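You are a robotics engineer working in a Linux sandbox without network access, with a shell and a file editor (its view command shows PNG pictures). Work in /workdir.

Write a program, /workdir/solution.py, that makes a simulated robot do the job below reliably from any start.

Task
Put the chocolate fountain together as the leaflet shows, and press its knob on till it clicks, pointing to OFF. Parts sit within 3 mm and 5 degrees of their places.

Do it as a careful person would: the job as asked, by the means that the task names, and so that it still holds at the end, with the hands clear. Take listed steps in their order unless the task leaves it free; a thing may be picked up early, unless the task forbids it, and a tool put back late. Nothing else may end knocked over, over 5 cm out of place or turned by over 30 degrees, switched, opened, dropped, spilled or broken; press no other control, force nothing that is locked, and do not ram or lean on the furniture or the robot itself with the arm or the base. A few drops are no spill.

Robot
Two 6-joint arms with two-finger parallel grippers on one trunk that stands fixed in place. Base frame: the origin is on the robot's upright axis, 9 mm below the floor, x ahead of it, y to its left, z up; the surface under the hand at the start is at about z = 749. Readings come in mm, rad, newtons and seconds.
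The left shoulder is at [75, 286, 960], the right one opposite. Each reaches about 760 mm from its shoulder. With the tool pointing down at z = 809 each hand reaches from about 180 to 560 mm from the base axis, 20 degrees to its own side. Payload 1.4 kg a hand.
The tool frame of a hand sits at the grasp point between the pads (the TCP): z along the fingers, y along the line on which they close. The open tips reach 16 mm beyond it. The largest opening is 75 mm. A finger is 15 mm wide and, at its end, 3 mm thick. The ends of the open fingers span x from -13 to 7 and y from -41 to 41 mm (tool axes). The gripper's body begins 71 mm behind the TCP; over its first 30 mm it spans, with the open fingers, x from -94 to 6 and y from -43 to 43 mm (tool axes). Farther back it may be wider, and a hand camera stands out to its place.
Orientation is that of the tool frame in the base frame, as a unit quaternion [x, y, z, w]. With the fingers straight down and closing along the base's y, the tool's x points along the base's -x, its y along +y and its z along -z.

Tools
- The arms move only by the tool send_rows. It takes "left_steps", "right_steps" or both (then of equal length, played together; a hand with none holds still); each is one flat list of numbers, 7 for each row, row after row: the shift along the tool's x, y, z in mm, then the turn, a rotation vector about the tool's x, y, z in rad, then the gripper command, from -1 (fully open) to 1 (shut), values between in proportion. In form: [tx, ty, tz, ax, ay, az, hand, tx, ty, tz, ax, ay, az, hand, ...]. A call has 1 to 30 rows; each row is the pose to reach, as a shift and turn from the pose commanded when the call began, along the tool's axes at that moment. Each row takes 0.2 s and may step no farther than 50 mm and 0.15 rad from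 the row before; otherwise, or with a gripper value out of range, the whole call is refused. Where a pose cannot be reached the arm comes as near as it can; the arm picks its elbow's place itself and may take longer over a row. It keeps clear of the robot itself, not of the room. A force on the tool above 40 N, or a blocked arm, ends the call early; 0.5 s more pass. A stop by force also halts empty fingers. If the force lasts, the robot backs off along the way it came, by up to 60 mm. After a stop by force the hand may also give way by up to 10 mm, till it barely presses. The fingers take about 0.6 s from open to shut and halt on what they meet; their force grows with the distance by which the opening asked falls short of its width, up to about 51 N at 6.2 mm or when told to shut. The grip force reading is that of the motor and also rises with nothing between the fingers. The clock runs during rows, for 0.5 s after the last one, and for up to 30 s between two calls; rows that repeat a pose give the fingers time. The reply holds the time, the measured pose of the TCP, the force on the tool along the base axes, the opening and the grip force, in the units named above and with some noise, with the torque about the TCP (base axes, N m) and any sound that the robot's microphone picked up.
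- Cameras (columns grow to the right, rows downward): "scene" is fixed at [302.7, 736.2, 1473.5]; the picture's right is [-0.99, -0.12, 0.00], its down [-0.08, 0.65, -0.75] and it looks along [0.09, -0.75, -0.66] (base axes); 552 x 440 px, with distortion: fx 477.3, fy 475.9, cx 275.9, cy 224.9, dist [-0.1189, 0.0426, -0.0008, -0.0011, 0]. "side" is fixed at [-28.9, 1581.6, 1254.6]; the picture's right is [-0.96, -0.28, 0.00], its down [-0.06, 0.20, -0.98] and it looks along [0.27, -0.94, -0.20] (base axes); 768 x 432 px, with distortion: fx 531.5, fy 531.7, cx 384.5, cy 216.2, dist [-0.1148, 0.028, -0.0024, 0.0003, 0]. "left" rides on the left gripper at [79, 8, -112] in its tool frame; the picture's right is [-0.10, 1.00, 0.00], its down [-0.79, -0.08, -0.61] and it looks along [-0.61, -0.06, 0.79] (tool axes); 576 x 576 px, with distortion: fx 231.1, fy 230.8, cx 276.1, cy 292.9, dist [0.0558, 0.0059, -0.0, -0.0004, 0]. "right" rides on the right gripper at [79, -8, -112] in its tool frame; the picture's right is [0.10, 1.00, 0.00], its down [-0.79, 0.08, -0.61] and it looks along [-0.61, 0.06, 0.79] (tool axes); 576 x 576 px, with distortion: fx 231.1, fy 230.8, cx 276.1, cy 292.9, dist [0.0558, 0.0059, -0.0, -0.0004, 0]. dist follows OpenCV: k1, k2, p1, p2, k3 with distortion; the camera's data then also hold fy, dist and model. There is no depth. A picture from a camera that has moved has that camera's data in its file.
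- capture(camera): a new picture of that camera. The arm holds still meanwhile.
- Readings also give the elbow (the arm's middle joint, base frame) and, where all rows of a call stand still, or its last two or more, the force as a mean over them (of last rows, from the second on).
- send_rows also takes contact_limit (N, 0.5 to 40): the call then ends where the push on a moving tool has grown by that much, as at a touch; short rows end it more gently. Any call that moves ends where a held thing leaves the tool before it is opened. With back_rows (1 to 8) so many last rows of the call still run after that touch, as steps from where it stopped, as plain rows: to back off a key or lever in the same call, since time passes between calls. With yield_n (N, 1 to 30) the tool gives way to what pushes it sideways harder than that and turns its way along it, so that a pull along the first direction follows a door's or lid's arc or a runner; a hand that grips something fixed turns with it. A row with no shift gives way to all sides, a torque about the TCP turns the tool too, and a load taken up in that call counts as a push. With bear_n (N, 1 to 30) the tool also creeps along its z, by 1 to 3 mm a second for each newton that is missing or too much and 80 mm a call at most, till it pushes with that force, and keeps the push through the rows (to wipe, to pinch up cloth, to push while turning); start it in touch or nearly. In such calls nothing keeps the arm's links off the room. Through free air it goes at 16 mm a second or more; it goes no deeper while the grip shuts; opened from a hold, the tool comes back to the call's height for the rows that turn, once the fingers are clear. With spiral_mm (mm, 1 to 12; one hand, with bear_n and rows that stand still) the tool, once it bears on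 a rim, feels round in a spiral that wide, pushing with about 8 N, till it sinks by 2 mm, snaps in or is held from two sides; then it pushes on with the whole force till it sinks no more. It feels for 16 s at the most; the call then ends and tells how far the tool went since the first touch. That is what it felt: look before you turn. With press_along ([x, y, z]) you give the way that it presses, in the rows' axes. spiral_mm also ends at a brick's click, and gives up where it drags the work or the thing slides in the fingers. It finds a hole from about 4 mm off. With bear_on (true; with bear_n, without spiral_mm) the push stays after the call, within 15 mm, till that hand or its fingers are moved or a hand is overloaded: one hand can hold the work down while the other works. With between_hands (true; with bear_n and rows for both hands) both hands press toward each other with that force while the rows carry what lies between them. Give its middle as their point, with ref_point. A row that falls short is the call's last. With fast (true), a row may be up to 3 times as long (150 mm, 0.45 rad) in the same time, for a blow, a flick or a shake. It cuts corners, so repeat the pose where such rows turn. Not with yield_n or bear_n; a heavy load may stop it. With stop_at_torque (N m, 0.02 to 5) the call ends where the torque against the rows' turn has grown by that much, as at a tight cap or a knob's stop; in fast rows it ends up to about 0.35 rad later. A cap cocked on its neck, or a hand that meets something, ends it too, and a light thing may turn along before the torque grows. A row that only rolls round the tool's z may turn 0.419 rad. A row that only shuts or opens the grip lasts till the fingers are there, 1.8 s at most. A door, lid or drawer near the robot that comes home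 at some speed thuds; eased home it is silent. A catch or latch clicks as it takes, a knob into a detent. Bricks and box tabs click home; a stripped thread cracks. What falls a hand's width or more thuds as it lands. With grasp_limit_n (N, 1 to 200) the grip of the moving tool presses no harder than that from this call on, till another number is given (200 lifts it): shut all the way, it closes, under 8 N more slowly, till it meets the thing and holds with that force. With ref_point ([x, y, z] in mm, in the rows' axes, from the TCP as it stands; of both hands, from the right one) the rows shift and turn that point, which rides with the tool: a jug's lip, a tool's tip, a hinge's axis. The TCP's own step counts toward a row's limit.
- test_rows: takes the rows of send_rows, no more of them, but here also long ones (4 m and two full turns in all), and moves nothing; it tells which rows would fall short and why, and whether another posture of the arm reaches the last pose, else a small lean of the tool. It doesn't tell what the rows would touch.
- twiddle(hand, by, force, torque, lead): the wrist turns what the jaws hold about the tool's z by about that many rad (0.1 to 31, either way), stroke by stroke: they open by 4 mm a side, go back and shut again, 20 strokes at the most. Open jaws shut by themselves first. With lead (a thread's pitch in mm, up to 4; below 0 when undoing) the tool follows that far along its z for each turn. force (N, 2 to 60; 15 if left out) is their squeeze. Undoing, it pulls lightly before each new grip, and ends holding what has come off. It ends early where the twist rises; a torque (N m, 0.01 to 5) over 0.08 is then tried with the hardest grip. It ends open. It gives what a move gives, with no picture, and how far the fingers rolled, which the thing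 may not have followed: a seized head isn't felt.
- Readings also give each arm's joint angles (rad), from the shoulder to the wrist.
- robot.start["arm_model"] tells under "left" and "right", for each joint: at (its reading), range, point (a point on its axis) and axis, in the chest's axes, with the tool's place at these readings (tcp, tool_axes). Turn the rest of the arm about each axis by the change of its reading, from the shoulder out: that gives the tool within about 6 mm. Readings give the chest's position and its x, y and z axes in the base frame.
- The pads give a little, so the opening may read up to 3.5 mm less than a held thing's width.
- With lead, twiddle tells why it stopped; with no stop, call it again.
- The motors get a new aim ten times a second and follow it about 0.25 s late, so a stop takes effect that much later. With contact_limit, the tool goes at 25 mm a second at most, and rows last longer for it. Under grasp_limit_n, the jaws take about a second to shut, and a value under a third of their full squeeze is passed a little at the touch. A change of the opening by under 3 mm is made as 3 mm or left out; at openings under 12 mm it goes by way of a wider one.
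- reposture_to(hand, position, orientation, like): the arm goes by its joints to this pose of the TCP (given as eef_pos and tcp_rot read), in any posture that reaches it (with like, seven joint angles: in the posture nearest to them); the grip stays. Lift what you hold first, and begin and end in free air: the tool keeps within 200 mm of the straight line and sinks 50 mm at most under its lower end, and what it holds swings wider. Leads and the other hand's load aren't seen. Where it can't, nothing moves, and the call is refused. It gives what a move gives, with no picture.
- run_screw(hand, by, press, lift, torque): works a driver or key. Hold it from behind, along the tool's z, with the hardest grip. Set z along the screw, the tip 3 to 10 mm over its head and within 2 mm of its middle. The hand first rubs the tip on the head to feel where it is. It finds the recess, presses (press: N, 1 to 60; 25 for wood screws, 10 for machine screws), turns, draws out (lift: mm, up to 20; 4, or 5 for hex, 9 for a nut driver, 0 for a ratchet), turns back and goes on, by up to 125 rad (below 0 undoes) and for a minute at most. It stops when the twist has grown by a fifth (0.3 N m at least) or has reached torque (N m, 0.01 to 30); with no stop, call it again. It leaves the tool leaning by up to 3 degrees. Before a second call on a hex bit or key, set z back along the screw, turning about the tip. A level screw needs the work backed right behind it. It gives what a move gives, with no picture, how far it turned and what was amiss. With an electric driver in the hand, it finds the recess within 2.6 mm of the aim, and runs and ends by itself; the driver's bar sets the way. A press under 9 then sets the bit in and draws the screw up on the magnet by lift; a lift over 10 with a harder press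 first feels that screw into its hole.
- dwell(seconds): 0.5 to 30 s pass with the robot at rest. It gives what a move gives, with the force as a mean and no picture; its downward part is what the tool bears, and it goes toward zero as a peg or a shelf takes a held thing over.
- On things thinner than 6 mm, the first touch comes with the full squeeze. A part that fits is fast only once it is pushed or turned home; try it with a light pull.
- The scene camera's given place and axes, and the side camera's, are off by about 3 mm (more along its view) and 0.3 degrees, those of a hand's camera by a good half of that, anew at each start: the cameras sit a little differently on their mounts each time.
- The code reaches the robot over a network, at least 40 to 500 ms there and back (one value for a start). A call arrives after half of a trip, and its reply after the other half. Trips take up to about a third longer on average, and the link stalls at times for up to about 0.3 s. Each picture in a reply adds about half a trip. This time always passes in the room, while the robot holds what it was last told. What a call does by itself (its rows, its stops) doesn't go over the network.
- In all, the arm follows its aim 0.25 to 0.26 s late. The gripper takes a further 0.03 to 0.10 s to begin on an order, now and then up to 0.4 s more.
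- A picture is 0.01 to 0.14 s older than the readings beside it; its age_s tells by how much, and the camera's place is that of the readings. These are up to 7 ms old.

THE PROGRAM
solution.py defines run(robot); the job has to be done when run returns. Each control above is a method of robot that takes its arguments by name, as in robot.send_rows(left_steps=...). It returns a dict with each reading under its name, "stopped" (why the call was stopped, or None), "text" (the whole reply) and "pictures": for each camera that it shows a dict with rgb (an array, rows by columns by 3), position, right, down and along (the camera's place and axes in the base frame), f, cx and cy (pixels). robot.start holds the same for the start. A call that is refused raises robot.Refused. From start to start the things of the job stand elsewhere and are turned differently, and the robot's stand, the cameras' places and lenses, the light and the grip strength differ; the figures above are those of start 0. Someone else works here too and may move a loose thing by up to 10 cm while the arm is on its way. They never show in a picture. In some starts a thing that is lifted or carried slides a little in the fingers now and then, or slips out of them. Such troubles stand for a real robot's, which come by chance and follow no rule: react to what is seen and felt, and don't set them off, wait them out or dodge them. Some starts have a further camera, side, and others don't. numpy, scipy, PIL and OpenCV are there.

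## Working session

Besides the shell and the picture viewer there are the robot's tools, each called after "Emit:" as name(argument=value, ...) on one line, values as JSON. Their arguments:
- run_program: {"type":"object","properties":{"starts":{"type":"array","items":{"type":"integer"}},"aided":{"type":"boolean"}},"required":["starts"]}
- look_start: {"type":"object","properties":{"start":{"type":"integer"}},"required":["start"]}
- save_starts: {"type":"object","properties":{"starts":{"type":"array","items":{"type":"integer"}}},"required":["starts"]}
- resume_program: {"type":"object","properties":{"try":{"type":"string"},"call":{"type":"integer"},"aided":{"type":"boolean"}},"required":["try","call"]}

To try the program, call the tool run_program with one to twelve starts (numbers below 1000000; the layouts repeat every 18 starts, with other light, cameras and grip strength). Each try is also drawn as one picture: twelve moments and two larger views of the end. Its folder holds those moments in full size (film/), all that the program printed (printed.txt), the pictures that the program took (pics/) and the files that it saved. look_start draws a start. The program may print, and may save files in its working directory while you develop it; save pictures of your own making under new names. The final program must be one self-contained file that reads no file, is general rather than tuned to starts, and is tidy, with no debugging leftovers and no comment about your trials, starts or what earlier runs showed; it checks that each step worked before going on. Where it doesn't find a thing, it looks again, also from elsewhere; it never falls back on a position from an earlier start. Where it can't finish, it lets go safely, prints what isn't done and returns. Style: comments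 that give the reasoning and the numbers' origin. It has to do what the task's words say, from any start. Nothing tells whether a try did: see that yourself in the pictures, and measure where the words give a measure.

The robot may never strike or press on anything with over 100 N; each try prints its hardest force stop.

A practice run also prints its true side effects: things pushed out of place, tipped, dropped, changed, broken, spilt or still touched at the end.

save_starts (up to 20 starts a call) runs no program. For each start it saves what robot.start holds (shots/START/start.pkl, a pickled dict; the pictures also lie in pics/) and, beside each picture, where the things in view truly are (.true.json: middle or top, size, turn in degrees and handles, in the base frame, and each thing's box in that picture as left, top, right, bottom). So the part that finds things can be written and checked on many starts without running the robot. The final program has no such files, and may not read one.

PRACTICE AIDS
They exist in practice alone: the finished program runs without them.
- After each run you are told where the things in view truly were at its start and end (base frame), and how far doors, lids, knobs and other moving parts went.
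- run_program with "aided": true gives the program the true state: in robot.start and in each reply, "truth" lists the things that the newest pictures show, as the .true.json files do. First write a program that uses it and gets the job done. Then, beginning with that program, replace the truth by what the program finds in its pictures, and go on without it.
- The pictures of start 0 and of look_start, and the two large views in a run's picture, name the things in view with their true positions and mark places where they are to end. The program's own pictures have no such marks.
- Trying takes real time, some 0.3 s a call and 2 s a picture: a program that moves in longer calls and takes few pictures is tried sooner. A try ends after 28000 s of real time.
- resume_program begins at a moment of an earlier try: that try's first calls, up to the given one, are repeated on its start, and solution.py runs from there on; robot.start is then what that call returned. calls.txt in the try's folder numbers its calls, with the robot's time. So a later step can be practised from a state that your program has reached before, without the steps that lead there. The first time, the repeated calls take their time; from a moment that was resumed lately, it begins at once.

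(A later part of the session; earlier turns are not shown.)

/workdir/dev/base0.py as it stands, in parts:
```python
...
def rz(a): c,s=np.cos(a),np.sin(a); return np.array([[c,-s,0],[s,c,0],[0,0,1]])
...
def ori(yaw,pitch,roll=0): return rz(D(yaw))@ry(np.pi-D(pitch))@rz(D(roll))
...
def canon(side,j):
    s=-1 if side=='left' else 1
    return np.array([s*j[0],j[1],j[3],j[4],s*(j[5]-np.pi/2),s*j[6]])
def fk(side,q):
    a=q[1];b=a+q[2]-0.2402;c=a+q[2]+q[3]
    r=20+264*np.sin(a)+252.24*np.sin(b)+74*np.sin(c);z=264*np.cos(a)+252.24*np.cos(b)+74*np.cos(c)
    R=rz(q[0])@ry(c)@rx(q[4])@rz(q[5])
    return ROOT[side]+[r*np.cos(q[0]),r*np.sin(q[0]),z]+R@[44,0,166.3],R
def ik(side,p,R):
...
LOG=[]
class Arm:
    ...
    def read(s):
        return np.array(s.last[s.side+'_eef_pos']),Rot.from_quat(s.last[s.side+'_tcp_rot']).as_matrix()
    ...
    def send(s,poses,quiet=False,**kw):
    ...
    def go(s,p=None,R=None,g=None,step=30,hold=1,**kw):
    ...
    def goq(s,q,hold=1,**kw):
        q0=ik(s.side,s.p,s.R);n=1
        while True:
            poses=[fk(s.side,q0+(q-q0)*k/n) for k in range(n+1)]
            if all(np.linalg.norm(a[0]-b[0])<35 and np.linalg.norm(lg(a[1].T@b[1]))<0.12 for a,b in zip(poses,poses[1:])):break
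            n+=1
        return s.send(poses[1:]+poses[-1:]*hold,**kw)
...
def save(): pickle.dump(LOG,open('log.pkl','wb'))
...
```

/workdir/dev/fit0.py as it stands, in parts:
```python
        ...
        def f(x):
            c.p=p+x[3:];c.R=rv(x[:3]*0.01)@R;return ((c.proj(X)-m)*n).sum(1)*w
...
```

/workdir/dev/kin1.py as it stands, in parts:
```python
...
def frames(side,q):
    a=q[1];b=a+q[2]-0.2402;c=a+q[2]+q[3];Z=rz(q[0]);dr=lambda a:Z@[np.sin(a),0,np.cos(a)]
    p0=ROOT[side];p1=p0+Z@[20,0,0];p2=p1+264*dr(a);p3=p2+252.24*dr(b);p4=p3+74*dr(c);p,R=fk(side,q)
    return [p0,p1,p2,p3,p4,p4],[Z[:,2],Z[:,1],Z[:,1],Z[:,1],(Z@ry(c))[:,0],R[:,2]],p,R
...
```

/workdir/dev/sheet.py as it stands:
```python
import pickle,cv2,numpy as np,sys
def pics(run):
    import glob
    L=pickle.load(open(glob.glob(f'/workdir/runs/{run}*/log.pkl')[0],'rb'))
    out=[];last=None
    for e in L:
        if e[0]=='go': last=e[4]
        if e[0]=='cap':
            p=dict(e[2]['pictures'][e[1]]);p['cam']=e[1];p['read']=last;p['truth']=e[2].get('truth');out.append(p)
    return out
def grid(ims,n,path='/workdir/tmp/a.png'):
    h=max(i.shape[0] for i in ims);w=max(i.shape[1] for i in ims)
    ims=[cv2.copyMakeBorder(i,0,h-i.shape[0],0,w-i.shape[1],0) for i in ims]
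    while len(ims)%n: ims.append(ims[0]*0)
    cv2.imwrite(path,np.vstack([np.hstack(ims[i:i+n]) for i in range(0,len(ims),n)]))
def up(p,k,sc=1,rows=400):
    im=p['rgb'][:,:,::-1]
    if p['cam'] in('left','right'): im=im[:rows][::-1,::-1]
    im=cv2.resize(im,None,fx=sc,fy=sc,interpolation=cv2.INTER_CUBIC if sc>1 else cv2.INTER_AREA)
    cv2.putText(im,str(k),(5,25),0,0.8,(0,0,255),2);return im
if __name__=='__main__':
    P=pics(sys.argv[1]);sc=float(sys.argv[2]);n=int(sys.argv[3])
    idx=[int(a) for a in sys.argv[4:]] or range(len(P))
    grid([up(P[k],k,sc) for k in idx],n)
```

Emit:
run_program(starts=[0], aided=true)

```text
start 0: the program ran to its end; ended at 143 s after 126 calls; force stops 0; side effects: none; picture: runs/005_start0/film.png
truly, at the start (base frame, mm): fountain base middle [359.0, -74.0, 814.0], turned -95.0 degrees; fountain basin middle [361.0, 191.0, 769.0], turned -26.0 degrees; long column tube middle [202.0, -81.0, 799.0], turned -100.0 degrees; large fountain tier middle [242.0, -351.0, 767.0], turned -88.0 degrees; medium column tube middle [278.0, -194.0, 787.0], turned -151.0 degrees; medium fountain tier middle [470.0, -423.0, 765.0], turned 55.0 degrees; short column tube middle [540.0, -43.0, 779.0], turned -142.0 degrees; small fountain tier middle [541.0, 68.0, 763.0], turned -15.0 degrees; fountain crown middle [540.0, -148.0, 767.0], turned 36.0 degrees; fountain auger middle [414.0, -263.0, 855.0], turned -59.0 degrees; fountain knob middle [253.0, 42.0, 761.0], turned -71.0 degrees; drying peg middle [414.0, -263.0, 767.0], turned -59.0 degrees; green plug middle [399.0, -544.0, 757.0], turned -95.0 degrees; green lead middle [259.0, -557.0, 752.0]; green plug middle [394.0, -596.0, 757.0], turned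 -95.0 degrees
truly, at the end (base frame, mm): fountain base middle [359.0, -74.0, 814.0], turned -95.0 degrees; fountain basin middle [361.0, 191.0, 769.0], turned -26.0 degrees; long column tube middle [202.0, -81.0, 799.0], turned -100.0 degrees; large fountain tier middle [242.0, -351.0, 767.0], turned -88.0 degrees; medium column tube middle [278.0, -194.0, 787.0], turned -151.0 degrees; medium fountain tier middle [470.0, -423.0, 765.0], turned 55.0 degrees; short column tube middle [540.0, -43.0, 779.0], turned -142.0 degrees; small fountain tier middle [541.0, 68.0, 763.0], turned -15.0 degrees; fountain crown middle [540.0, -148.0, 767.0], turned 36.0 degrees; fountain auger middle [414.0, -263.0, 855.0], turned -59.0 degrees; fountain knob middle [253.0, 42.0, 761.0], turned -71.0 degrees; fountain leaflet middle [723.0, -39.0, 882.0], turned -97.0 degrees
```

```bash
cd /workdir; grep -v '^$' runs/005*/printed.txt | cut -c1-250; cd dev; python3 - <<'E'
from kin1 import *
L=pickle.load(open(glob.glob('/workdir/runs/005*/log.pkl')[0],'rb'))
mode=None;k=0
for e in L:
    if e[0]=='mark': mode=e[1];print(mode)
    if e[0]=='go' and mode in('sweep','rand'):
        s=e[1];r=e[4];q=canon(s,r[s+'_joint angles']);qc=ik(s,e[2],e[3])
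        if k==0: q0=qc
        k+=1
        P,A,p,R=frames(s,q);tau=np.array([A[j]@(np.cross(p-P[j],r[s+'_wrist_force'])/1000+r[s+'_moment']) for j in range(6)])
        if (mode=='sweep' and (k%2==0 or k>50)) or 55<=k<67: print(np.round((qc-q0)*1000).astype(int),np.round((q-q0)*1000).astype(int),np.round((qc-q)*1000).astype(int),tau.round(2))
E
python3 sheet.py 005 1.1 3 0 1 3 4 5 6
```

```text
right cmd [ 300. -320. 1060.] err [-2.9  0.2  2.6] [-0.3  0.6 -0.6] F [2.2, 2.1, 3.6] gap 75.0 0.1 t 2.0 None []
left cmd [ 399.  -77. 1050.] err [-2.2  2.6 11.2] [-0.2 -0.1  1.2] F [-1.2, 0.5, 2.8] gap 75.0 0.0 t 5.0 None []
left cmd [ 480.   60. 1080.] err [ 0.8  2.9 -6.6] [1.5 1.1 0.5] F [6.5, -4.1, 3.8] gap 75.0 0.1 t 116.8 None []
right cmd [ 330. -150. 1150.] err [-1.1 -3.2  1. ] [ 0.   0.7 -1.5] F [-0.4, -0.6, 2.9] gap 75.0 0.1 t 119.5 None []
right cmd [ 352.   -22.8 1178.4] err [-2.6 -1.1 -9.8] [-1.   0.9  0.3] F [-3.6, -3.4, -4.7] gap 75.0 0.0 t 121.6 None []
left cmd [ 480.   60. 1080.] err [ 1.2  2.3 -6.9] [1.3 0.9 0.3] F [5.9, -4.1, 2.6] gap 38.0 0.1 t 123.6 None []
left cmd [ 480.   60. 1080.] err [ 1.2 -1.3 -8.3] [ 1.5  0.8 -0.1] F [5.3, -3.3, 1.0] gap 38.0 0.0 t 128.1 None []
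left cmd [ 480.   60. 1080.] err [ 1.3 -1.3 -8.1] [1.2 0.9 0.1] F [5.4, -3.6, 0.6] gap 75.0 0.1 t 130.2 None []
left cmd [ 480.   60. 1080.] err [-1.9  0.5  0.3] [-1.1  0.  -0. ] F [-4.9, 3.3, -4.2] gap 75.0 0.0 t 134.4 None []
left cmd [ 490.   80. 1080.] err [ 1.7 -2.1 -8.8] [ 0.3  1.7 -0. ] F [5.6, -3.2, 0.9] gap 75.0 0.1 t 138.3 None []
left cmd [ 490.   80. 1080.] err [ 2.  -2.  -8.2] [ 0.4  1.6 -0.1] F [4.3, -3.1, 1.1] gap 38.0 0.1 t 140.3 None []
left cmd [ 490.   80. 1080.] err [ 1.9 -2.1 -8.2] [ 0.4  1.6 -0.1] F [4.6, -2.4, 0.7] gap 0.0 39.1 t 142.3 None []
sweep
[ 5  5 -5  5  5  5] [ -1 -11 -21  22 -10  -8] [  6  16  16 -17  15  13] [-0.47 -1.49 -1.45 -0.59  0.11 -0.13]
[ 15  15 -15  15  15  15] [ 10  -5 -21  22   0   6] [ 5 20  6 -7 15  9] [-0.37 -1.33 -0.61  0.08  0.09 -0.12]
[ 25  25 -25  25  25  25] [ 22   5 -22  22  18  17] [ 3 20 -3  3  7  8] [ 0.05 -0.24  0.76  0.83 -0.03 -0.09]
[ 35  35 -35  35  35  35] [ 31  14 -24  24  26  24] [  4  21 -11  11   9  11] [-0.2   0.43  1.76  1.41  0.05 -0.08]
[ 45  45 -45  45  45  45] [ 40  24 -26  24  30  31] [  5  21 -19  21  15  14] [-0.88  1.1   2.63  1.9   0.22 -0.13]
[ 55  55 -55  55  55  55] [ 50  33 -31  29  44  39] [  5  22 -24  26  11  16] [-0.47  0.88  2.38  1.77  0.12 -0.12]
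[ 65  65 -65  65  65  65] [ 61  47 -43  47  54  55] [  4  18 -22  18  11  10] [-0.56  1.8   3.87  2.75  0.14 -0.12]
[ 70  70 -70  70  70  70] [ 62  49 -45  50  56  59] [  8  21 -25  20  14  11] [-0.22  1.55  3.52  2.52  0.06 -0.09]
[ 60  60 -60  60  60  60] [ 61  49 -52  50  56  57] [-1 11 -8 10  4  3] [-0.16  1.08  2.96  2.23  0.01 -0.08]
[ 50  50 -50  50  50  50] [ 57  47 -49  49  54  57] [-7  3 -1  1 -4 -7] [ 0.01 -0.7  -0.41 -0.06  0.01  0.06]
[ 40  40 -40  40  40  40] [ 47  45 -47  49  54  52] [ -7  -5   7  -9 -14 -12] [ 0.34 -0.26 -0.87 -0.65 -0.09  0.12]
[ 30  30 -30  30  30  30] [ 38  44 -47  47  42  41] [ -8 -14  17 -17 -12 -11] [ 0.61 -0.65 -1.66 -1.22 -0.15  0.12]
[ 20  20 -20  20  20  20] [ 26  42 -38  42  32  31] [ -6 -22  18 -22 -12 -11] [ 0.19 -0.81 -2.53 -1.93  0.01  0.11]
[ 10  10 -10  10  10  10] [ 17  38 -22  31  23  24] [ -7 -28  12 -21 -13 -14] [ 0.76 -0.19 -2.07 -1.78 -0.19  0.18]
[0 0 0 0 0 0] [  5  30 -19  26  11  11] [ -5 -30  19 -26 -11 -11] [ 0.33 -0.7  -2.67 -2.08 -0.08  0.14]
[-10 -10  10 -10 -10 -10] [ -4  21 -10  15   4   1] [ -6 -31  20 -25 -14 -11] [ 0.35 -1.06 -3.08 -2.28 -0.09  0.13]
[-20 -20  20 -20 -20 -20] [-9 12 -1  5 -3 -4] [-11 -32  21 -25 -17 -16] [ 0.75 -0.99 -2.7  -1.96 -0.2   0.14]
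[-30 -30  30 -30 -30 -30] [-20   0  16  -9 -14 -18] [-10 -30  14 -21 -16 -12] [ 0.23 -0.48 -2.6  -2.09 -0.    0.1 ]
[-40 -40  40 -40 -40 -40] [-35 -11  23 -19 -29 -27] [ -5 -29  17 -21 -11 -13] [ 0.29 -0.78 -2.46 -1.81 -0.05  0.13]
[-50 -50  50 -50 -50 -50] [-42 -23  32 -28 -38 -41] [ -8 -27  18 -22 -12  -9] [ 0.29 -0.91 -2.82 -2.08 -0.02  0.09]
[-60 -60  60 -60 -60 -60] [-53 -35  46 -39 -43 -44] [ -7 -25  14 -21 -17 -16] [ 0.37 -0.64 -2.7  -2.06 -0.06  0.1 ]
[-70 -70  70 -70 -70 -70] [-65 -44  56 -51 -59 -58] [ -5 -26  14 -19 -11 -12] [ 0.51 -0.59 -2.15 -1.61 -0.11  0.1 ]
[-60 -60  60 -60 -60 -60] [-62 -44  60 -53 -59 -58] [  2 -16   0  -7  -1  -2] [ 0.12 -0.21 -1.23 -0.98 -0.04  0.05]
[-40 -40  40 -40 -40 -40] [-42 -40  56 -51 -50 -51] [  2   0 -16  11  10  11] [-0.4   1.84  2.53  1.44  0.07 -0.11]
[-20 -20  20 -20 -20 -20] [-25 -38  33 -33 -31 -34] [  5  18 -13  13  11  14] [-0.11  1.17  3.15  2.28 -0.01 -0.12]
[-10 -10  10 -10 -10 -10] [-16 -30  33 -30 -28 -23] [  6  20 -23  20  18  13] [-0.15  1.37  3.01  2.05  0.   -0.06]
[0 0 0 0 0 0] [ -4 -18  11 -11 -12 -11] [  4  18 -11  11  12  11] [-0.38  0.6   2.18  1.68  0.09 -0.08]
[0 0 0 0 0 0] [ -2 -18  11 -11  -9  -6] [  2  18 -11  11   9   6] [-0.35  0.45  1.17  0.84  0.07 -0.1 ]
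[0 0 0 0 0 0] [ -2 -18  11 -11  -9  -6] [  2  18 -11  11   9   6] [-0.24  0.29  0.99  0.75  0.04 -0.1 ]
[0 0 0 0 0 0] [ -2 -18  11 -11  -9  -6] [  2  18 -11  11   9   6] [-0.77  0.42  1.14  0.83  0.21 -0.16]
[0 0 0 0 0 0] [ -2 -18  11 -11  -9  -6] [  2  18 -11  11   9   6] [-0.62  0.36  1.1   0.83  0.17 -0.11]
rand
[ 16 -28 -55 -58  38  50] [ 15 -19 -42 -39  32  38] [  2  -8 -14 -19   5  12] [-0.12  1.33  1.68  1.01 -0.05 -0.06]
[ 16 -28 -55 -58  38  50] [ 15 -19 -42 -39  32  41] [  2  -8 -14 -19   5   9] [-0.42  1.    1.02  0.55  0.09 -0.14]
[ 13  28   5  52  38 -60] [ 12  14   2  26  26 -43] [  1  14   3  26  11 -16] [-0.24 -1.35 -0.96 -0.34  0.02  0.02]
[ 13  28   5  52  38 -60] [ 12  14   2  31  26 -50] [ 1 14  3 21 11 -9] [-0.27 -0.64 -0.02  0.2   0.04  0.04]
[ 43 -56  28 -39  44   5] [ 41 -33  14 -14  32  -8] [  2 -23  13 -25  11  13] [-0.26 -0.79 -2.36 -1.73  0.04 -0.14]
[ 43 -56  28 -39  44   5] [ 41 -35  14 -19  32  -1] [  2 -21  13 -20  11   6] [-0.92 -0.43 -1.82 -1.4   0.24 -0.16]
[-24  -9 -57 -45  20  18] [-18 -26 -42 -33  30   3] [ -6  17 -15 -12 -10  15] [ 0.33  1.18  3.27  2.57 -0.06 -0.04]
[-24  -9 -57 -45  20  18] [-18 -21 -42 -33  30   3] [ -6  12 -15 -12 -10  15] [-0.2   0.89  2.73  2.16  0.14 -0.12]
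[ 14 -14  60  58  22  18] [ 12 -19  53  35  26  15] [ 2  5  6 23 -4  4] [-0.39 -0.91 -1.08 -0.62  0.18 -0.03]
[ 14 -14  60  58  22  18] [ 12 -19  53  40  26  15] [ 2  5  6 18 -4  4] [-0.4  -0.6  -0.65 -0.39  0.18 -0.13]
end
```

View /workdir/tmp/a.png

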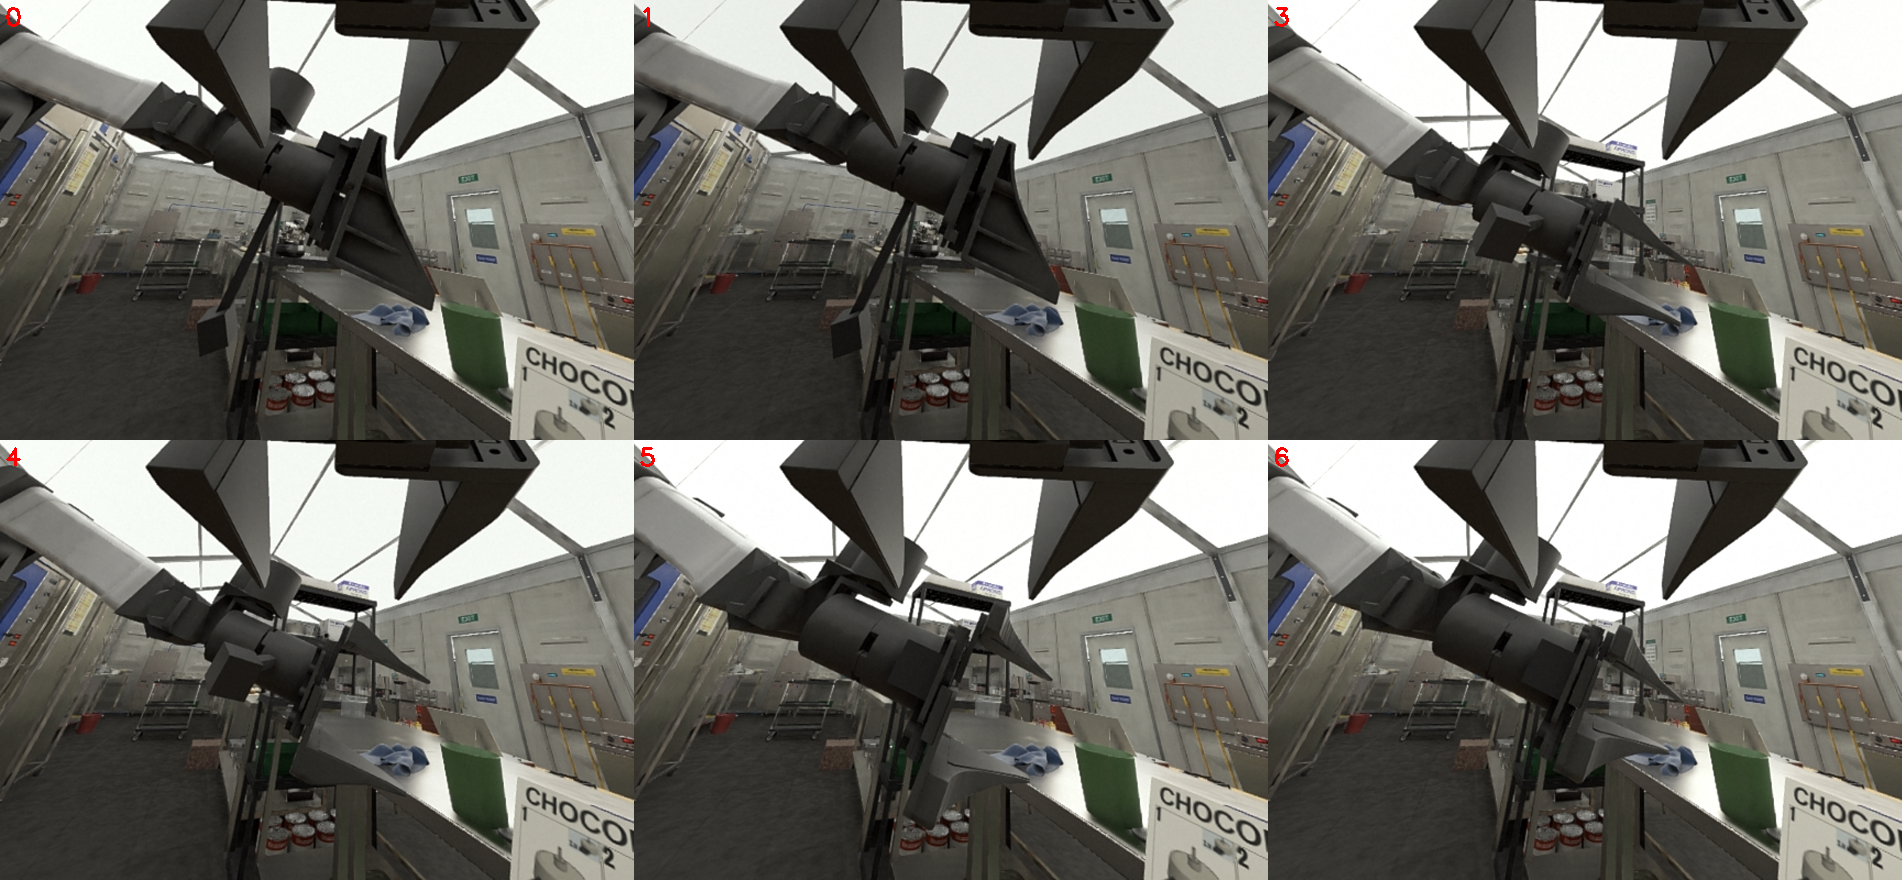

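```bash
cd /workdir; cat dev/base0.py > solution.py; cat >> solution.py <<'E'
def run(robot):
    L=Arm(robot,'left');Rr=Arm(robot,'right')
    Rr.go([300,-320,1060],ori(0,40))
    L.go([399,-77,1050],ori(-48,50))
    q0=ik('left',L.p,L.R)
    rng=np.random.default_rng(0)
    band=np.array([8,26,20,22,14,13])*1e-3
    LOG.append(('mark','pulse'))
    for k in range(110):
        q=L.q();sg=np.where(rng.uniform(size=6)<0.5+np.clip((q0-q)*8,-.5,.5),1,-1)
        A=sg*(band+rng.uniform(-.005,.014,6))
        L.send([fk('left',q+A),fk('left',q)],quiet=True);LOG.append(('pulse',q,A,L.q()))
    for k in range(70):
        q=L.q();sg=np.where(rng.uniform(size=6)<0.5+np.clip((q0-q)*8,-.5,.5),1,-1)
        A=sg*(band+rng.uniform(-.008,.02,6))
        L.send([fk('left',q+A)]*4+[fk('left',q+A-sg*band*.7)],quiet=True);LOG.append(('long',q,A,L.q()))
    for k in range(8):
        L.goq(q0-.08*np.array([1,1,1,-1,1,1]),quiet=True)
        L.send([fk('left',q0-.08*a*np.array([1,1,1,-1,1,1])) for a in(.75,.5,.25,0,0,0)],quiet=True);print((L.q()-q0)*1000,L.read()[0])
    save()
    print('\n'*3000)
E
```

```text
(no output)
```

Emit:
run_program(starts=[0], aided=true)

```text
start 0: the program ran to its end; ended at 275 s after 198 calls; force stops 0; side effects: none; picture: runs/006_start0/film.png
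truly, at the start (base frame, mm): fountain base middle [359.0, -74.0, 814.0], turned -95.0 degrees; fountain basin middle [361.0, 191.0, 769.0], turned -26.0 degrees; long column tube middle [202.0, -81.0, 799.0], turned -100.0 degrees; large fountain tier middle [242.0, -351.0, 767.0], turned -88.0 degrees; medium column tube middle [278.0, -194.0, 787.0], turned -151.0 degrees; medium fountain tier middle [470.0, -423.0, 765.0], turned 55.0 degrees; short column tube middle [540.0, -43.0, 779.0], turned -142.0 degrees; small fountain tier middle [541.0, 68.0, 763.0], turned -15.0 degrees; fountain crown middle [540.0, -148.0, 767.0], turned 36.0 degrees; fountain auger middle [414.0, -263.0, 855.0], turned -59.0 degrees; fountain knob middle [253.0, 42.0, 761.0], turned -71.0 degrees; drying peg middle [414.0, -263.0, 767.0], turned -59.0 degrees; green plug middle [399.0, -544.0, 757.0], turned -95.0 degrees; green lead middle [259.0, -557.0, 752.0]; green plug middle [394.0, -596.0, 757.0], turned -95.0 degrees
truly, at the end (base frame, mm): fountain base middle [359.0, -74.0, 814.0], turned -95.0 degrees; fountain basin middle [361.0, 191.0, 769.0], turned -26.0 degrees; long column tube middle [202.0, -81.0, 799.0], turned -100.0 degrees; large fountain tier middle [242.0, -351.0, 767.0], turned -88.0 degrees; medium column tube middle [278.0, -194.0, 787.0], turned -151.0 degrees; medium fountain tier middle [470.0, -423.0, 765.0], turned 55.0 degrees; short column tube middle [540.0, -43.0, 779.0], turned -142.0 degrees; small fountain tier middle [541.0, 68.0, 763.0], turned -15.0 degrees; fountain crown middle [540.0, -148.0, 767.0], turned 36.0 degrees; fountain auger middle [414.0, -263.0, 855.0], turned -59.0 degrees; fountain knob middle [253.0, 42.0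, 761.0], turned -71.0 degrees; drying peg middle [414.0, -263.0, 767.0], turned -59.0 degrees; green lead middle [259.0, -557.0, 752.0]; green plug middle [399.0, -544.0, 757.0], turned -95.0 degrees; fountain leaflet middle [723.0, -39.0, 882.0], turned -97.0 degrees; green plug middle [394.0, -596.0, 757.0], turned -95.0 degrees
```

```bash
cd /workdir; grep -v '^$' runs/006*/printed.txt | cut -c1-250; cd dev; cat > plot.py <<'E'
import numpy as np,cv2
def scatter(series,xr,yr,title='',w=420,h=320,step=(10,10)):
    im=np.full((h,w,3),255,np.uint8);f=lambda x,y:(int((x-xr[0])/(xr[1]-xr[0])*w),int(h-(y-yr[0])/(yr[1]-yr[0])*h))
    for x in np.arange(np.ceil(xr[0]/step[0])*step[0],xr[1],step[0]): cv2.line(im,f(x,yr[0]),f(x,yr[1]),(120,)*3 if x==0 else (225,)*3);cv2.putText(im,f'{x:g}',(f(x,0)[0],h-3),0,.35,(0,0,0))
    for y in np.arange(np.ceil(yr[0]/step[1])*step[1],yr[1],step[1]): cv2.line(im,f(xr[0],y),f(xr[1],y),(120,)*3 if y==0 else (225,)*3);cv2.putText(im,f'{y:g}',(2,f(0,y)[1]),0,.35,(0,0,0))
    for (x,y),c in zip(series,[(0,0,255),(255,0,0),(0,150,0),(0,0,0),(200,0,200),(0,160,220)]):
        for a,b in zip(x,y): cv2.circle(im,f(a,b),2,c,-1)
    cv2.putText(im,title,(30,15),0,.5,(0,0,0));return im
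E
python3 - <<'E'
from kin1 import *;from plot import *
L=pickle.load(open(glob.glob('/workdir/runs/006*/log.pkl')[0],'rb'))
d={m:np.array([[e[2],e[3]-e[1]] for e in L if e[0]==m])*1000 for m in('pulse','long')}
grid([scatter([(d[m][:,0,j],d[m][:,1,j]) for m in d],(-48,48),(-28,28),f'j{j+1}',step=(10,5)) for j in range(6)],3)
E
```

```text
right cmd [ 300. -320. 1060.] err [-2.9  0.2  2.6] [-0.3  0.6 -0.6] F [2.2, 2.1, 3.6] gap 75.0 0.1 t 2.0 None []
left cmd [ 399.  -77. 1050.] err [-2.2  2.6 11.2] [-0.2 -0.1  1.2] F [-1.2, 0.5, 2.8] gap 75.0 0.0 t 5.0 None []
[ -7.418 -11.384  -9.554  19.009 -16.572 -13.47 ] [ 395.4  -75.8 1056.1]
[ -6.418 -21.384  -2.554  15.009 -16.572 -15.47 ] [ 394.9  -74.8 1058.5]
[ -7.418 -18.384   4.446   7.009 -16.572 -13.47 ] [ 395.4  -75.3 1056.2]
[ -1.418 -19.384  -2.554  12.009  -8.572  -9.47 ] [ 397.1  -73.7 1058.6]
[ -6.418 -19.384  -2.554  15.009 -15.572 -18.47 ] [ 395.   -74.9 1057.8]
[ -6.418 -26.384  14.446   3.009 -11.572 -16.47 ] [ 393.7  -74.2 1056.8]
[ -1.418 -16.384  -4.554  10.009 -11.572 -11.47 ] [ 397.9  -74.6 1058.1]
[ -4.418  -7.384 -16.554  17.009 -13.572 -11.47 ] [ 398.2  -76.  1057.8]
```

View /workdir/tmp/a.png

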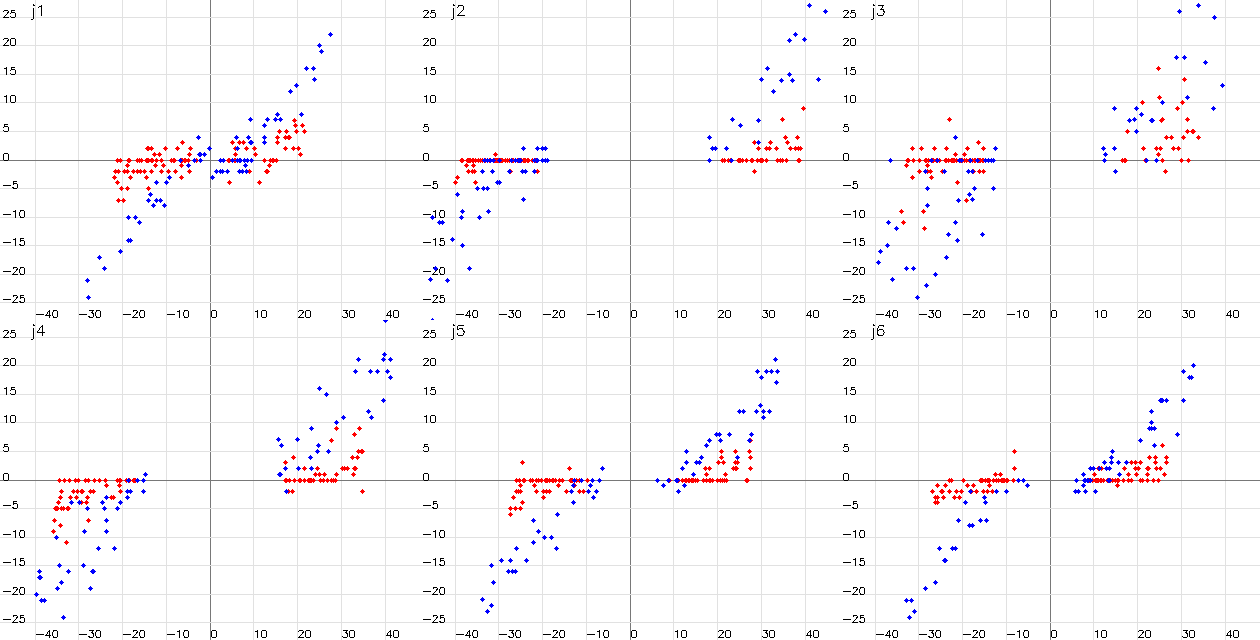

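```bash
cd /workdir; cat dev/base0.py > solution.py; cat >> solution.py <<'E'
def run(robot):
    L=Arm(robot,'left');Rr=Arm(robot,'right')
    Rr.go([300,-320,1060],ori(0,40))
    L.go([399,-77,1100],ori(-48,50))
    e=np.eye(6)
    def series(name,f,n=22):
        q=L.q();L.send([fk('left',q)]*2,quiet=True);o=[];P=[]
        for k in range(n): f(q,k);o.append((L.q()-q)*1000);P.append(rz(-q[0])@(L.read()[0]-fk('left',q)[0]))
        print(name);print(np.round(np.array(o).T).astype(int));print(np.array(P).T[:2].round(1))
    series('zero',lambda q,k:L.send([fk('left',q)]*2,quiet=True))
    series('j6 small',lambda q,k:L.send([fk('left',q+e[5]*.004*(-1)**k)]*2,quiet=True))
    series('j5 pulse',lambda q,k:L.send([fk('left',q+e[4]*.024*(-1)**(k//4)),fk('left',q)],quiet=True))
    series('j2 small',lambda q,k:L.send([fk('left',q+e[1]*.008*(-1)**k)]*2,quiet=True))
    series('j2 ramp',lambda q,k:L.send([fk('left',q+e[1]*.005*(k+1))]*2,quiet=True))
    series('j1 ramp 1mrad',lambda q,k:L.send([fk('left',q+e[0]*.001*(k+1))]*2,quiet=True))
    series('j1 ramp 3mrad, slow rows',lambda q,k:L.send([fk('left',q+e[0]*.003*(k+(i+1)/8)) for i in range(8)],quiet=True))
    series('j1 ramp 10mrad',lambda q,k:L.send([fk('left',q+e[0]*.01*(k+1))]*2,quiet=True))
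    series('j1 ramp 10mrad contact',lambda q,k:L.send([fk('left',q-e[0]*.01*(k+1))]*2,quiet=True,contact_limit=39))
    def rp(q,k):
        L.p,L.R=fk('left',q+e[0]*.01*(k+1));L.last=robot.reposture_to(hand='left',position=list(L.p),orientation=list(Rot.from_matrix(L.R).as_quat()),like=L.last['left_joint angles'])
    series('j1 ramp reposture',rp)
    save()
    print('\n'*3000)
E
```

```text
(no output)
```

Emit:
run_program(starts=[0], aided=true)

```text
start 0: the program ran to its end; ended at 284 s after 232 calls; force stops 0; side effects: none; picture: runs/007_start0/film.png
truly, at the start (base frame, mm): fountain base middle [359.0, -74.0, 814.0], turned -95.0 degrees; fountain basin middle [361.0, 191.0, 769.0], turned -26.0 degrees; long column tube middle [202.0, -81.0, 799.0], turned -100.0 degrees; large fountain tier middle [242.0, -351.0, 767.0], turned -88.0 degrees; medium column tube middle [278.0, -194.0, 787.0], turned -151.0 degrees; medium fountain tier middle [470.0, -423.0, 765.0], turned 55.0 degrees; short column tube middle [540.0, -43.0, 779.0], turned -142.0 degrees; small fountain tier middle [541.0, 68.0, 763.0], turned -15.0 degrees; fountain crown middle [540.0, -148.0, 767.0], turned 36.0 degrees; fountain auger middle [414.0, -263.0, 855.0], turned -59.0 degrees; fountain knob middle [253.0, 42.0, 761.0], turned -71.0 degrees; drying peg middle [414.0, -263.0, 767.0], turned -59.0 degrees; green plug middle [399.0, -544.0, 757.0], turned -95.0 degrees; green lead middle [259.0, -557.0, 752.0]; green plug middle [394.0, -596.0, 757.0], turned -95.0 degrees
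truly, at the end (base frame, mm): fountain base middle [359.0, -74.0, 814.0], turned -95.0 degrees; fountain basin middle [361.0, 191.0, 769.0], turned -26.0 degrees; long column tube middle [202.0, -81.0, 799.0], turned -100.0 degrees; large fountain tier middle [242.0, -351.0, 767.0], turned -88.0 degrees; medium column tube middle [278.0, -194.0, 787.0], turned -151.0 degrees; medium fountain tier middle [470.0, -423.0, 765.0], turned 55.0 degrees; short column tube middle [540.0, -43.0, 779.0], turned -142.0 degrees; small fountain tier middle [541.0, 68.0, 763.0], turned -15.0 degrees; fountain crown middle [540.0, -148.0, 767.0], turned 36.0 degrees; fountain auger middle [414.0, -263.0, 855.0], turned -59.0 degrees; fountain knob middle [253.0, 42.0, 761.0], turned -71.0 degrees; fountain leaflet middle [723.0, -39.0, 882.0], turned -97.0 degrees; drying peg middle [414.0, -263.0, 767.0], turned -59.0 degrees; green lead middle [259.0, -557.0, 752.0]; green plug middle [399.0, -544.0, 757.0], turned -95.0 degrees; green plug middle [394.0, -596.0, 757.0], turned -95.0 degrees
```

```bash
cd /workdir; grep -v '^$' runs/007*/printed.txt | tr -s ' ' | grep -v '^ \[ \?0\( 0\)*\]\]\?$'
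```

```text
right cmd [ 300. -320. 1060.] err [-2.8 0. 2.2] [-0.2 0.5 -0.7] F [2.3, 1.7, 3.8] gap 75.0 0.1 t 2.0 None []
left cmd [ 399. -77. 1100.] err [-5. 5.5 -0.4] [0.8 0.7 0.9] F [-6.6, 6.4, -5.3] gap 75.0 0.0 t 5.1 None []
zero
[[ 0 0 0 0 0 0 0 0 0 0 0 0 0 0 0 0 0 0 0 0 0 0]
 [-2 -2 -2 -2 -2 -2 -2 -2 -2 -2 -2 -2 -2 -2 -2 -2 -2 -2 -2 -2 -2 -2]
 [-3 -3 -3 -3 -3 -3 -3 -3 -3 -3 -3 -3 -3 -3 -3 -3 -3 -3 -3 -3 -3 -3]
 [ 2 2 2 2 2 2 2 2 2 2 2 2 2 2 2 2 2 2 2 2 2 2]
 [ 2 2 2 2 2 2 2 2 2 2 2 2 2 2 2 2 2 2 2 2 2 2]]
[[ 0.1 0.1 0.1 0.1 0.1 0.1 0.1 0.1 0.1 0.1 0.1 0.1 0.1 0.1 0.1 0.1 0.1 0.1 0.1 0.1 0.1 0.1]
 [-0.4 -0.4 -0.4 -0.4 -0.4 -0.4 -0.4 -0.4 -0.4 -0.4 -0.4 -0.4 -0.4 -0.4 -0.4 -0.4 -0.4 -0.4 -0.4 -0.4 -0.4 -0.4]]
j6 small
[[ 0 -2 -2 -2 -2 -2 -2 -2 0 0 0 0 0 -2 0 0 0 -2 0 0 0 0]
 [ 0 0 0 0 0 0 0 0 0 0 0 0 1 0 0 0 0 0 0 1 1 1]
 [ 0 -2 -2 -2 -2 -2 -2 -2 0 0 0 0 0 -2 -2 -2 -2 -2 0 0 0 0]
[[ 0.1 0. 0. 0. 0. 0. 0.1 0. 0.1 0.1 0.1 0.1 0. 0. 0.1 0.1 0. -0. 0. 0. 0. 0. ]
 [-0.3 -0.7 -0.7 -0.5 -0.5 -0.5 -0.8 -0.5 -0.2 -0.2 -0.2 -0.3 -0.4 -0.7 -0.4 -0.4 -0.4 -0.7 -0.2 -0.4 -0.4 -0.4]]
j5 pulse
[[ 0 0 0 0 0 0 0 0 0 0 0 0 0 0 0 0 -2 0 0 -2 -2 -2]
 [-1 -1 0 -1 0 0 -1 -1 -1 -1 -1 -1 0 0 0 0 0 0 2 2 0 2]
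 [ 4 5 5 5 2 0 -2 -3 2 4 5 7 4 2 0 -2 4 4 4 5 0 -2]
[[ 0.2 0.2 0.1 0.1 0.1 0.1 0.1 0.2 0. 0.1 0.1 0.1 0. 0. -0. 0. 0.1 0.2 -0.3 -0.4 -0.2 -0.3]
 [-0.9 -0.9 -1. -1. -0.5 -0.3 -0.1 0.1 -0.9 -0.9 -1.2 -1.3 -0.8 -0.5 -0.4 -0. -1.4 -0.9 -1. -1.5 -1.1 -0.7]]
j2 small
[[-2 0 -2 0 0 0 2 2 0 0 2 0 0 -2 -2 0 0 2 2 2 0 0]
 [ 0 0 0 -2 0 -2 0 -2 0 -2 0 0 0 0 0 -2 0 0 0 0 0 0]
 [ 0 0 0 0 0 0 -2 9 7 7 5 7 5 7 7 7 9 9 7 5 5 5]
 [ 0 0 0 0 0 -2 0 -2 0 0 0 0 0 0 0 0 0 0 0 0 0 0]
 [ 0 2 0 2 0 0 0 0 0 0 0 0 0 0 0 0 0 0 0 0 0 0]
[[-0. -0.2 -0. -0.1 0. -0.1 -0.1 -0.9 -0.6 -0.7 -0.6 -0.7 -0.5 -0.7 -0.7 -0.8 -0.6 -0.7 -0.6 -0.6 -0.6 -0.6]
 [-0.7 -0. -0.7 -0.1 -0.2 0.3 0.5 0.3 0. -0.3 0.4 0.3 0.1 -0.9 -0.5 -0.2 0.1 0.6 0.4 0.6 0.2 0.1]]
j2 ramp
[[ 2 0 0 0 0 0 0 0 0 0 -2 -2 -2 -2 -2 -2 -2 -2 -2 -2 -3 -3]
 [ 0 0 2 2 4 5 18 18 23 26 42 42 49 51 51 66 73 73 79 84 89 89]
 [ 0 0 -1 -1 -1 -1 -3 -1 -3 -3 -5 -3 -5 -5 -5 -7 -7 -7 -7 -8 -8 -8]
 [ 0 0 0 2 2 0 2 2 2 2 4 4 4 4 4 4 5 5 5 5 5 5]
 [ 0 0 0 0 0 0 -1 -1 -1 0 -1 -1 -1 -1 -1 -3 -3 -3 -3 -3 -3 -3]
 [ 0 0 0 0 0 0 0 0 0 0 1 1 1 1 1 1 1 1 1 1 1 1]]
[[-0. 0.1 0.1 0.1 0.4 0.6 2.2 2.2 3.2 3.3 5.2 5.3 6. 6.5 6.5 8.1 8.8 8.7 9.3 9.9 10.4 10.4]
 [ 0.4 0.1 0.2 0.2 0.3 -0. -0.3 -0.2 -0.1 -0.1 -0.3 -0.4 -0.3 -0.3 -0.4 -0.4 -0.6 -0.7 -0.8 -0.7 -0.8 -0.7]]
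j1 ramp 1mrad
[[ 1 1 1 1 3 3 3 3 3 3 6 6 8 8 8 8 12 12 15 15 15 17]
 [-2 0 0 0 0 0 0 0 0 0 0 0 0 0 0 0 0 2 0 0 0 0]
 [ 1 1 1 1 1 1 1 1 1 1 1 0 0 0 0 0 0 0 0 0 0 0]
 [ 0 0 0 0 0 0 0 0 -2 0 0 0 0 0 0 -2 -2 0 0 0 0 0]
 [ 0 0 0 0 0 0 0 0 -1 0 0 0 0 0 0 0 0 0 0 0 0 0]]
[[-0.2 -0.3 -0.3 -0.3 -0. -0. -0. -0. -0.1 -0. 0. 0. 0.3 0.3 0.3 0.2 -0.1 -0. 0. 0. 0. -0.1]
 [ 0.5 0.6 0.7 0.7 1.5 1.5 1.4 1.5 1.6 1.7 3. 3. 4.6 4.6 4.6 4.7 5.6 5.9 7.5 7.5 8.1 8.8]]
j1 ramp 3mrad, slow rows
[[ 0 0 0 7 10 10 16 19 21 24 28 30 31 35 38 42 44 47 49 52 56 58]
 [ 2 2 0 2 2 2 2 2 2 4 4 4 4 4 4 4 4 4 4 5 5 5]
 [ 0 0 0 0 -2 -2 -2 -2 -2 -2 -4 -2 -4 -2 -4 -4 -4 -4 -4 -6 -6 -6]
 [ 0 0 0 0 0 0 0 0 0 2 2 0 2 0 2 2 2 2 2 2 2 2]
 [ 0 0 -2 0 -2 -2 0 -2 -2 -2 -2 -2 -2 -2 -2 -2 -2 -2 -2 -2 -2 -2]
 [ 0 0 0 0 -1 0 0 0 -1 -1 0 -1 -1 -1 -1 -1 -1 0 -1 -1 -1 -1]]
[[ 0. 0. 0. 0. 0.1 0.1 0.2 0.1 0.2 0.3 0.3 0.3 0.1 0.2 0.1 -0.1 -0.1 0. -0. 0. -0.2 -0.2]
 [ 0. 0.3 0.5 3.4 5.3 5.8 8.1 10.2 10.4 12.4 14.6 15.3 16.6 17.9 20.1 21.4 22.9 24.6 25. 27.3 28.8 29.5]]
j1 ramp 10mrad
[[ 5 14 24 34 45 57 64 76 89 96 103 113 123 134 143 153 164 172 181 193 204 211]
 [ 0 2 2 4 4 4 6 6 7 7 7 9 9 9 11 11 11 13 13 13 14 14]
 [ 0 -1 -3 -3 -5 -5 -5 -6 -6 -8 -8 -10 -10 -10 -12 -13 -13 -13 -15 -15 -15 -15]
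 [ 0 0 2 2 2 2 2 2 2 4 4 4 4 4 4 5 5 4 5 5 5 5]
 [ 0 -1 -1 -1 -1 -1 -1 -1 -1 -3 -3 -3 -3 -3 -5 -5 -5 -5 -5 -5 -7 -7]
 [ 0 0 0 0 0 0 0 0 0 0 -2 -2 -2 -2 -2 -2 -2 -2 -2 -2 -2 -4]]
[[ 0.1 0.1 0.1 -0.1 -0.1 -0.1 -0.3 -0.8 -0.9 -1.2 -1.8 -2.2 -2.7 -3.5 -4. -4.7 -5.5 -6. -6.7 -7.9 -9. -9.8]
 [ 2.4 7.4 12.4 17.9 22.9 29.4 33.6 38.9 45.3 49.2 52.9 58.2 63.8 68.6 73.7 79.2 84.1 88.4 93. 99. 105.1 108.5]]
j1 ramp 10mrad contact
[[ -5 -14 -21 -33 -40 -53 -63 -72 -81 -93 -103 -115 -122 -133 -142 -154 -170 -175 -189 -196 -204 -215]
 [ 0 -1 -1 -1 -1 -3 -3 -5 -5 -5 -7 -7 -7 -8 -8 -10 -10 -12 -12 -12 -14 -14]
 [ 0 0 0 2 2 3 3 3 5 5 7 7 7 9 10 12 10 12 9 9 10 12]
 [ 0 0 0 0 -1 -1 -1 -1 -1 -1 -1 -1 -3 -3 -3 -5 -3 -5 -5 -5 -5 -5]
 [ 0 0 0 0 2 2 2 2 2 4 4 2 4 4 4 4 4 6 4 6 6 6]
 [ 0 2 2 2 2 2 2 2 2 2 2 2 2 2 2 2 4 4 4 4 4 4]]
[[ 0.1 -0.1 -0. -0.3 -0.6 -0.9 -1.2 -1.7 -2.3 -2.8 -3.4 -4.1 -4.6 -5.5 -6.1 -7.3 -8.6 -9.3 -10. -10.4 -11.7 -13. ]
 [ -2.8 -7.5 -11.4 -17.1 -21.1 -26.8 -32.6 -37.5 -42.1 -47.5 -53.4 -59.1 -63. -68.2 -72.7 -79.1 -86.7 -89.1 -96.8 -99.8 -104.2 -110.1]]
j1 ramp reposture
[[ 5 14 25 33 44 54 65 75 84 94 105 115 124 134 145 154 166 175 183 194 204 216]
 [ 0 0 2 2 2 4 4 6 6 7 7 7 9 9 11 11 11 13 13 13 14 14]
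 [ 2 2 0 0 -2 -2 -3 -3 -3 -5 -5 -7 -7 -9 -9 -10 -10 -12 -12 -12 -14 -12]
 [ 0 0 0 0 0 2 2 2 2 2 2 4 4 4 4 4 4 4 4 5 5 5]
 [ 0 0 0 0 0 -2 0 0 -2 -2 -2 -2 -2 -2 -4 -4 -4 -4 -4 -6 -6 -4]
 [ 0 0 0 0 0 0 0 0 0 0 0 -2 -2 -2 -2 -2 -2 -2 -2 -2 -2 -4]]
[[ -0.3 -0.2 -0.4 -0.2 -0.3 -0.6 -0.8 -1.2 -1.5 -1.8 -2. -2.5 -3.2 -3.7 -4.2 -5. -6. -6.5 -7.4 -8.2 -9.3 -10.7]
 [ 2.5 7.5 12.4 17. 22.5 27.9 33.1 38.8 43.1 48.9 53.8 59.1 63.6 68.8 74.5 79. 84.8 89.4 94. 99.3 104.5 110.7]]
```

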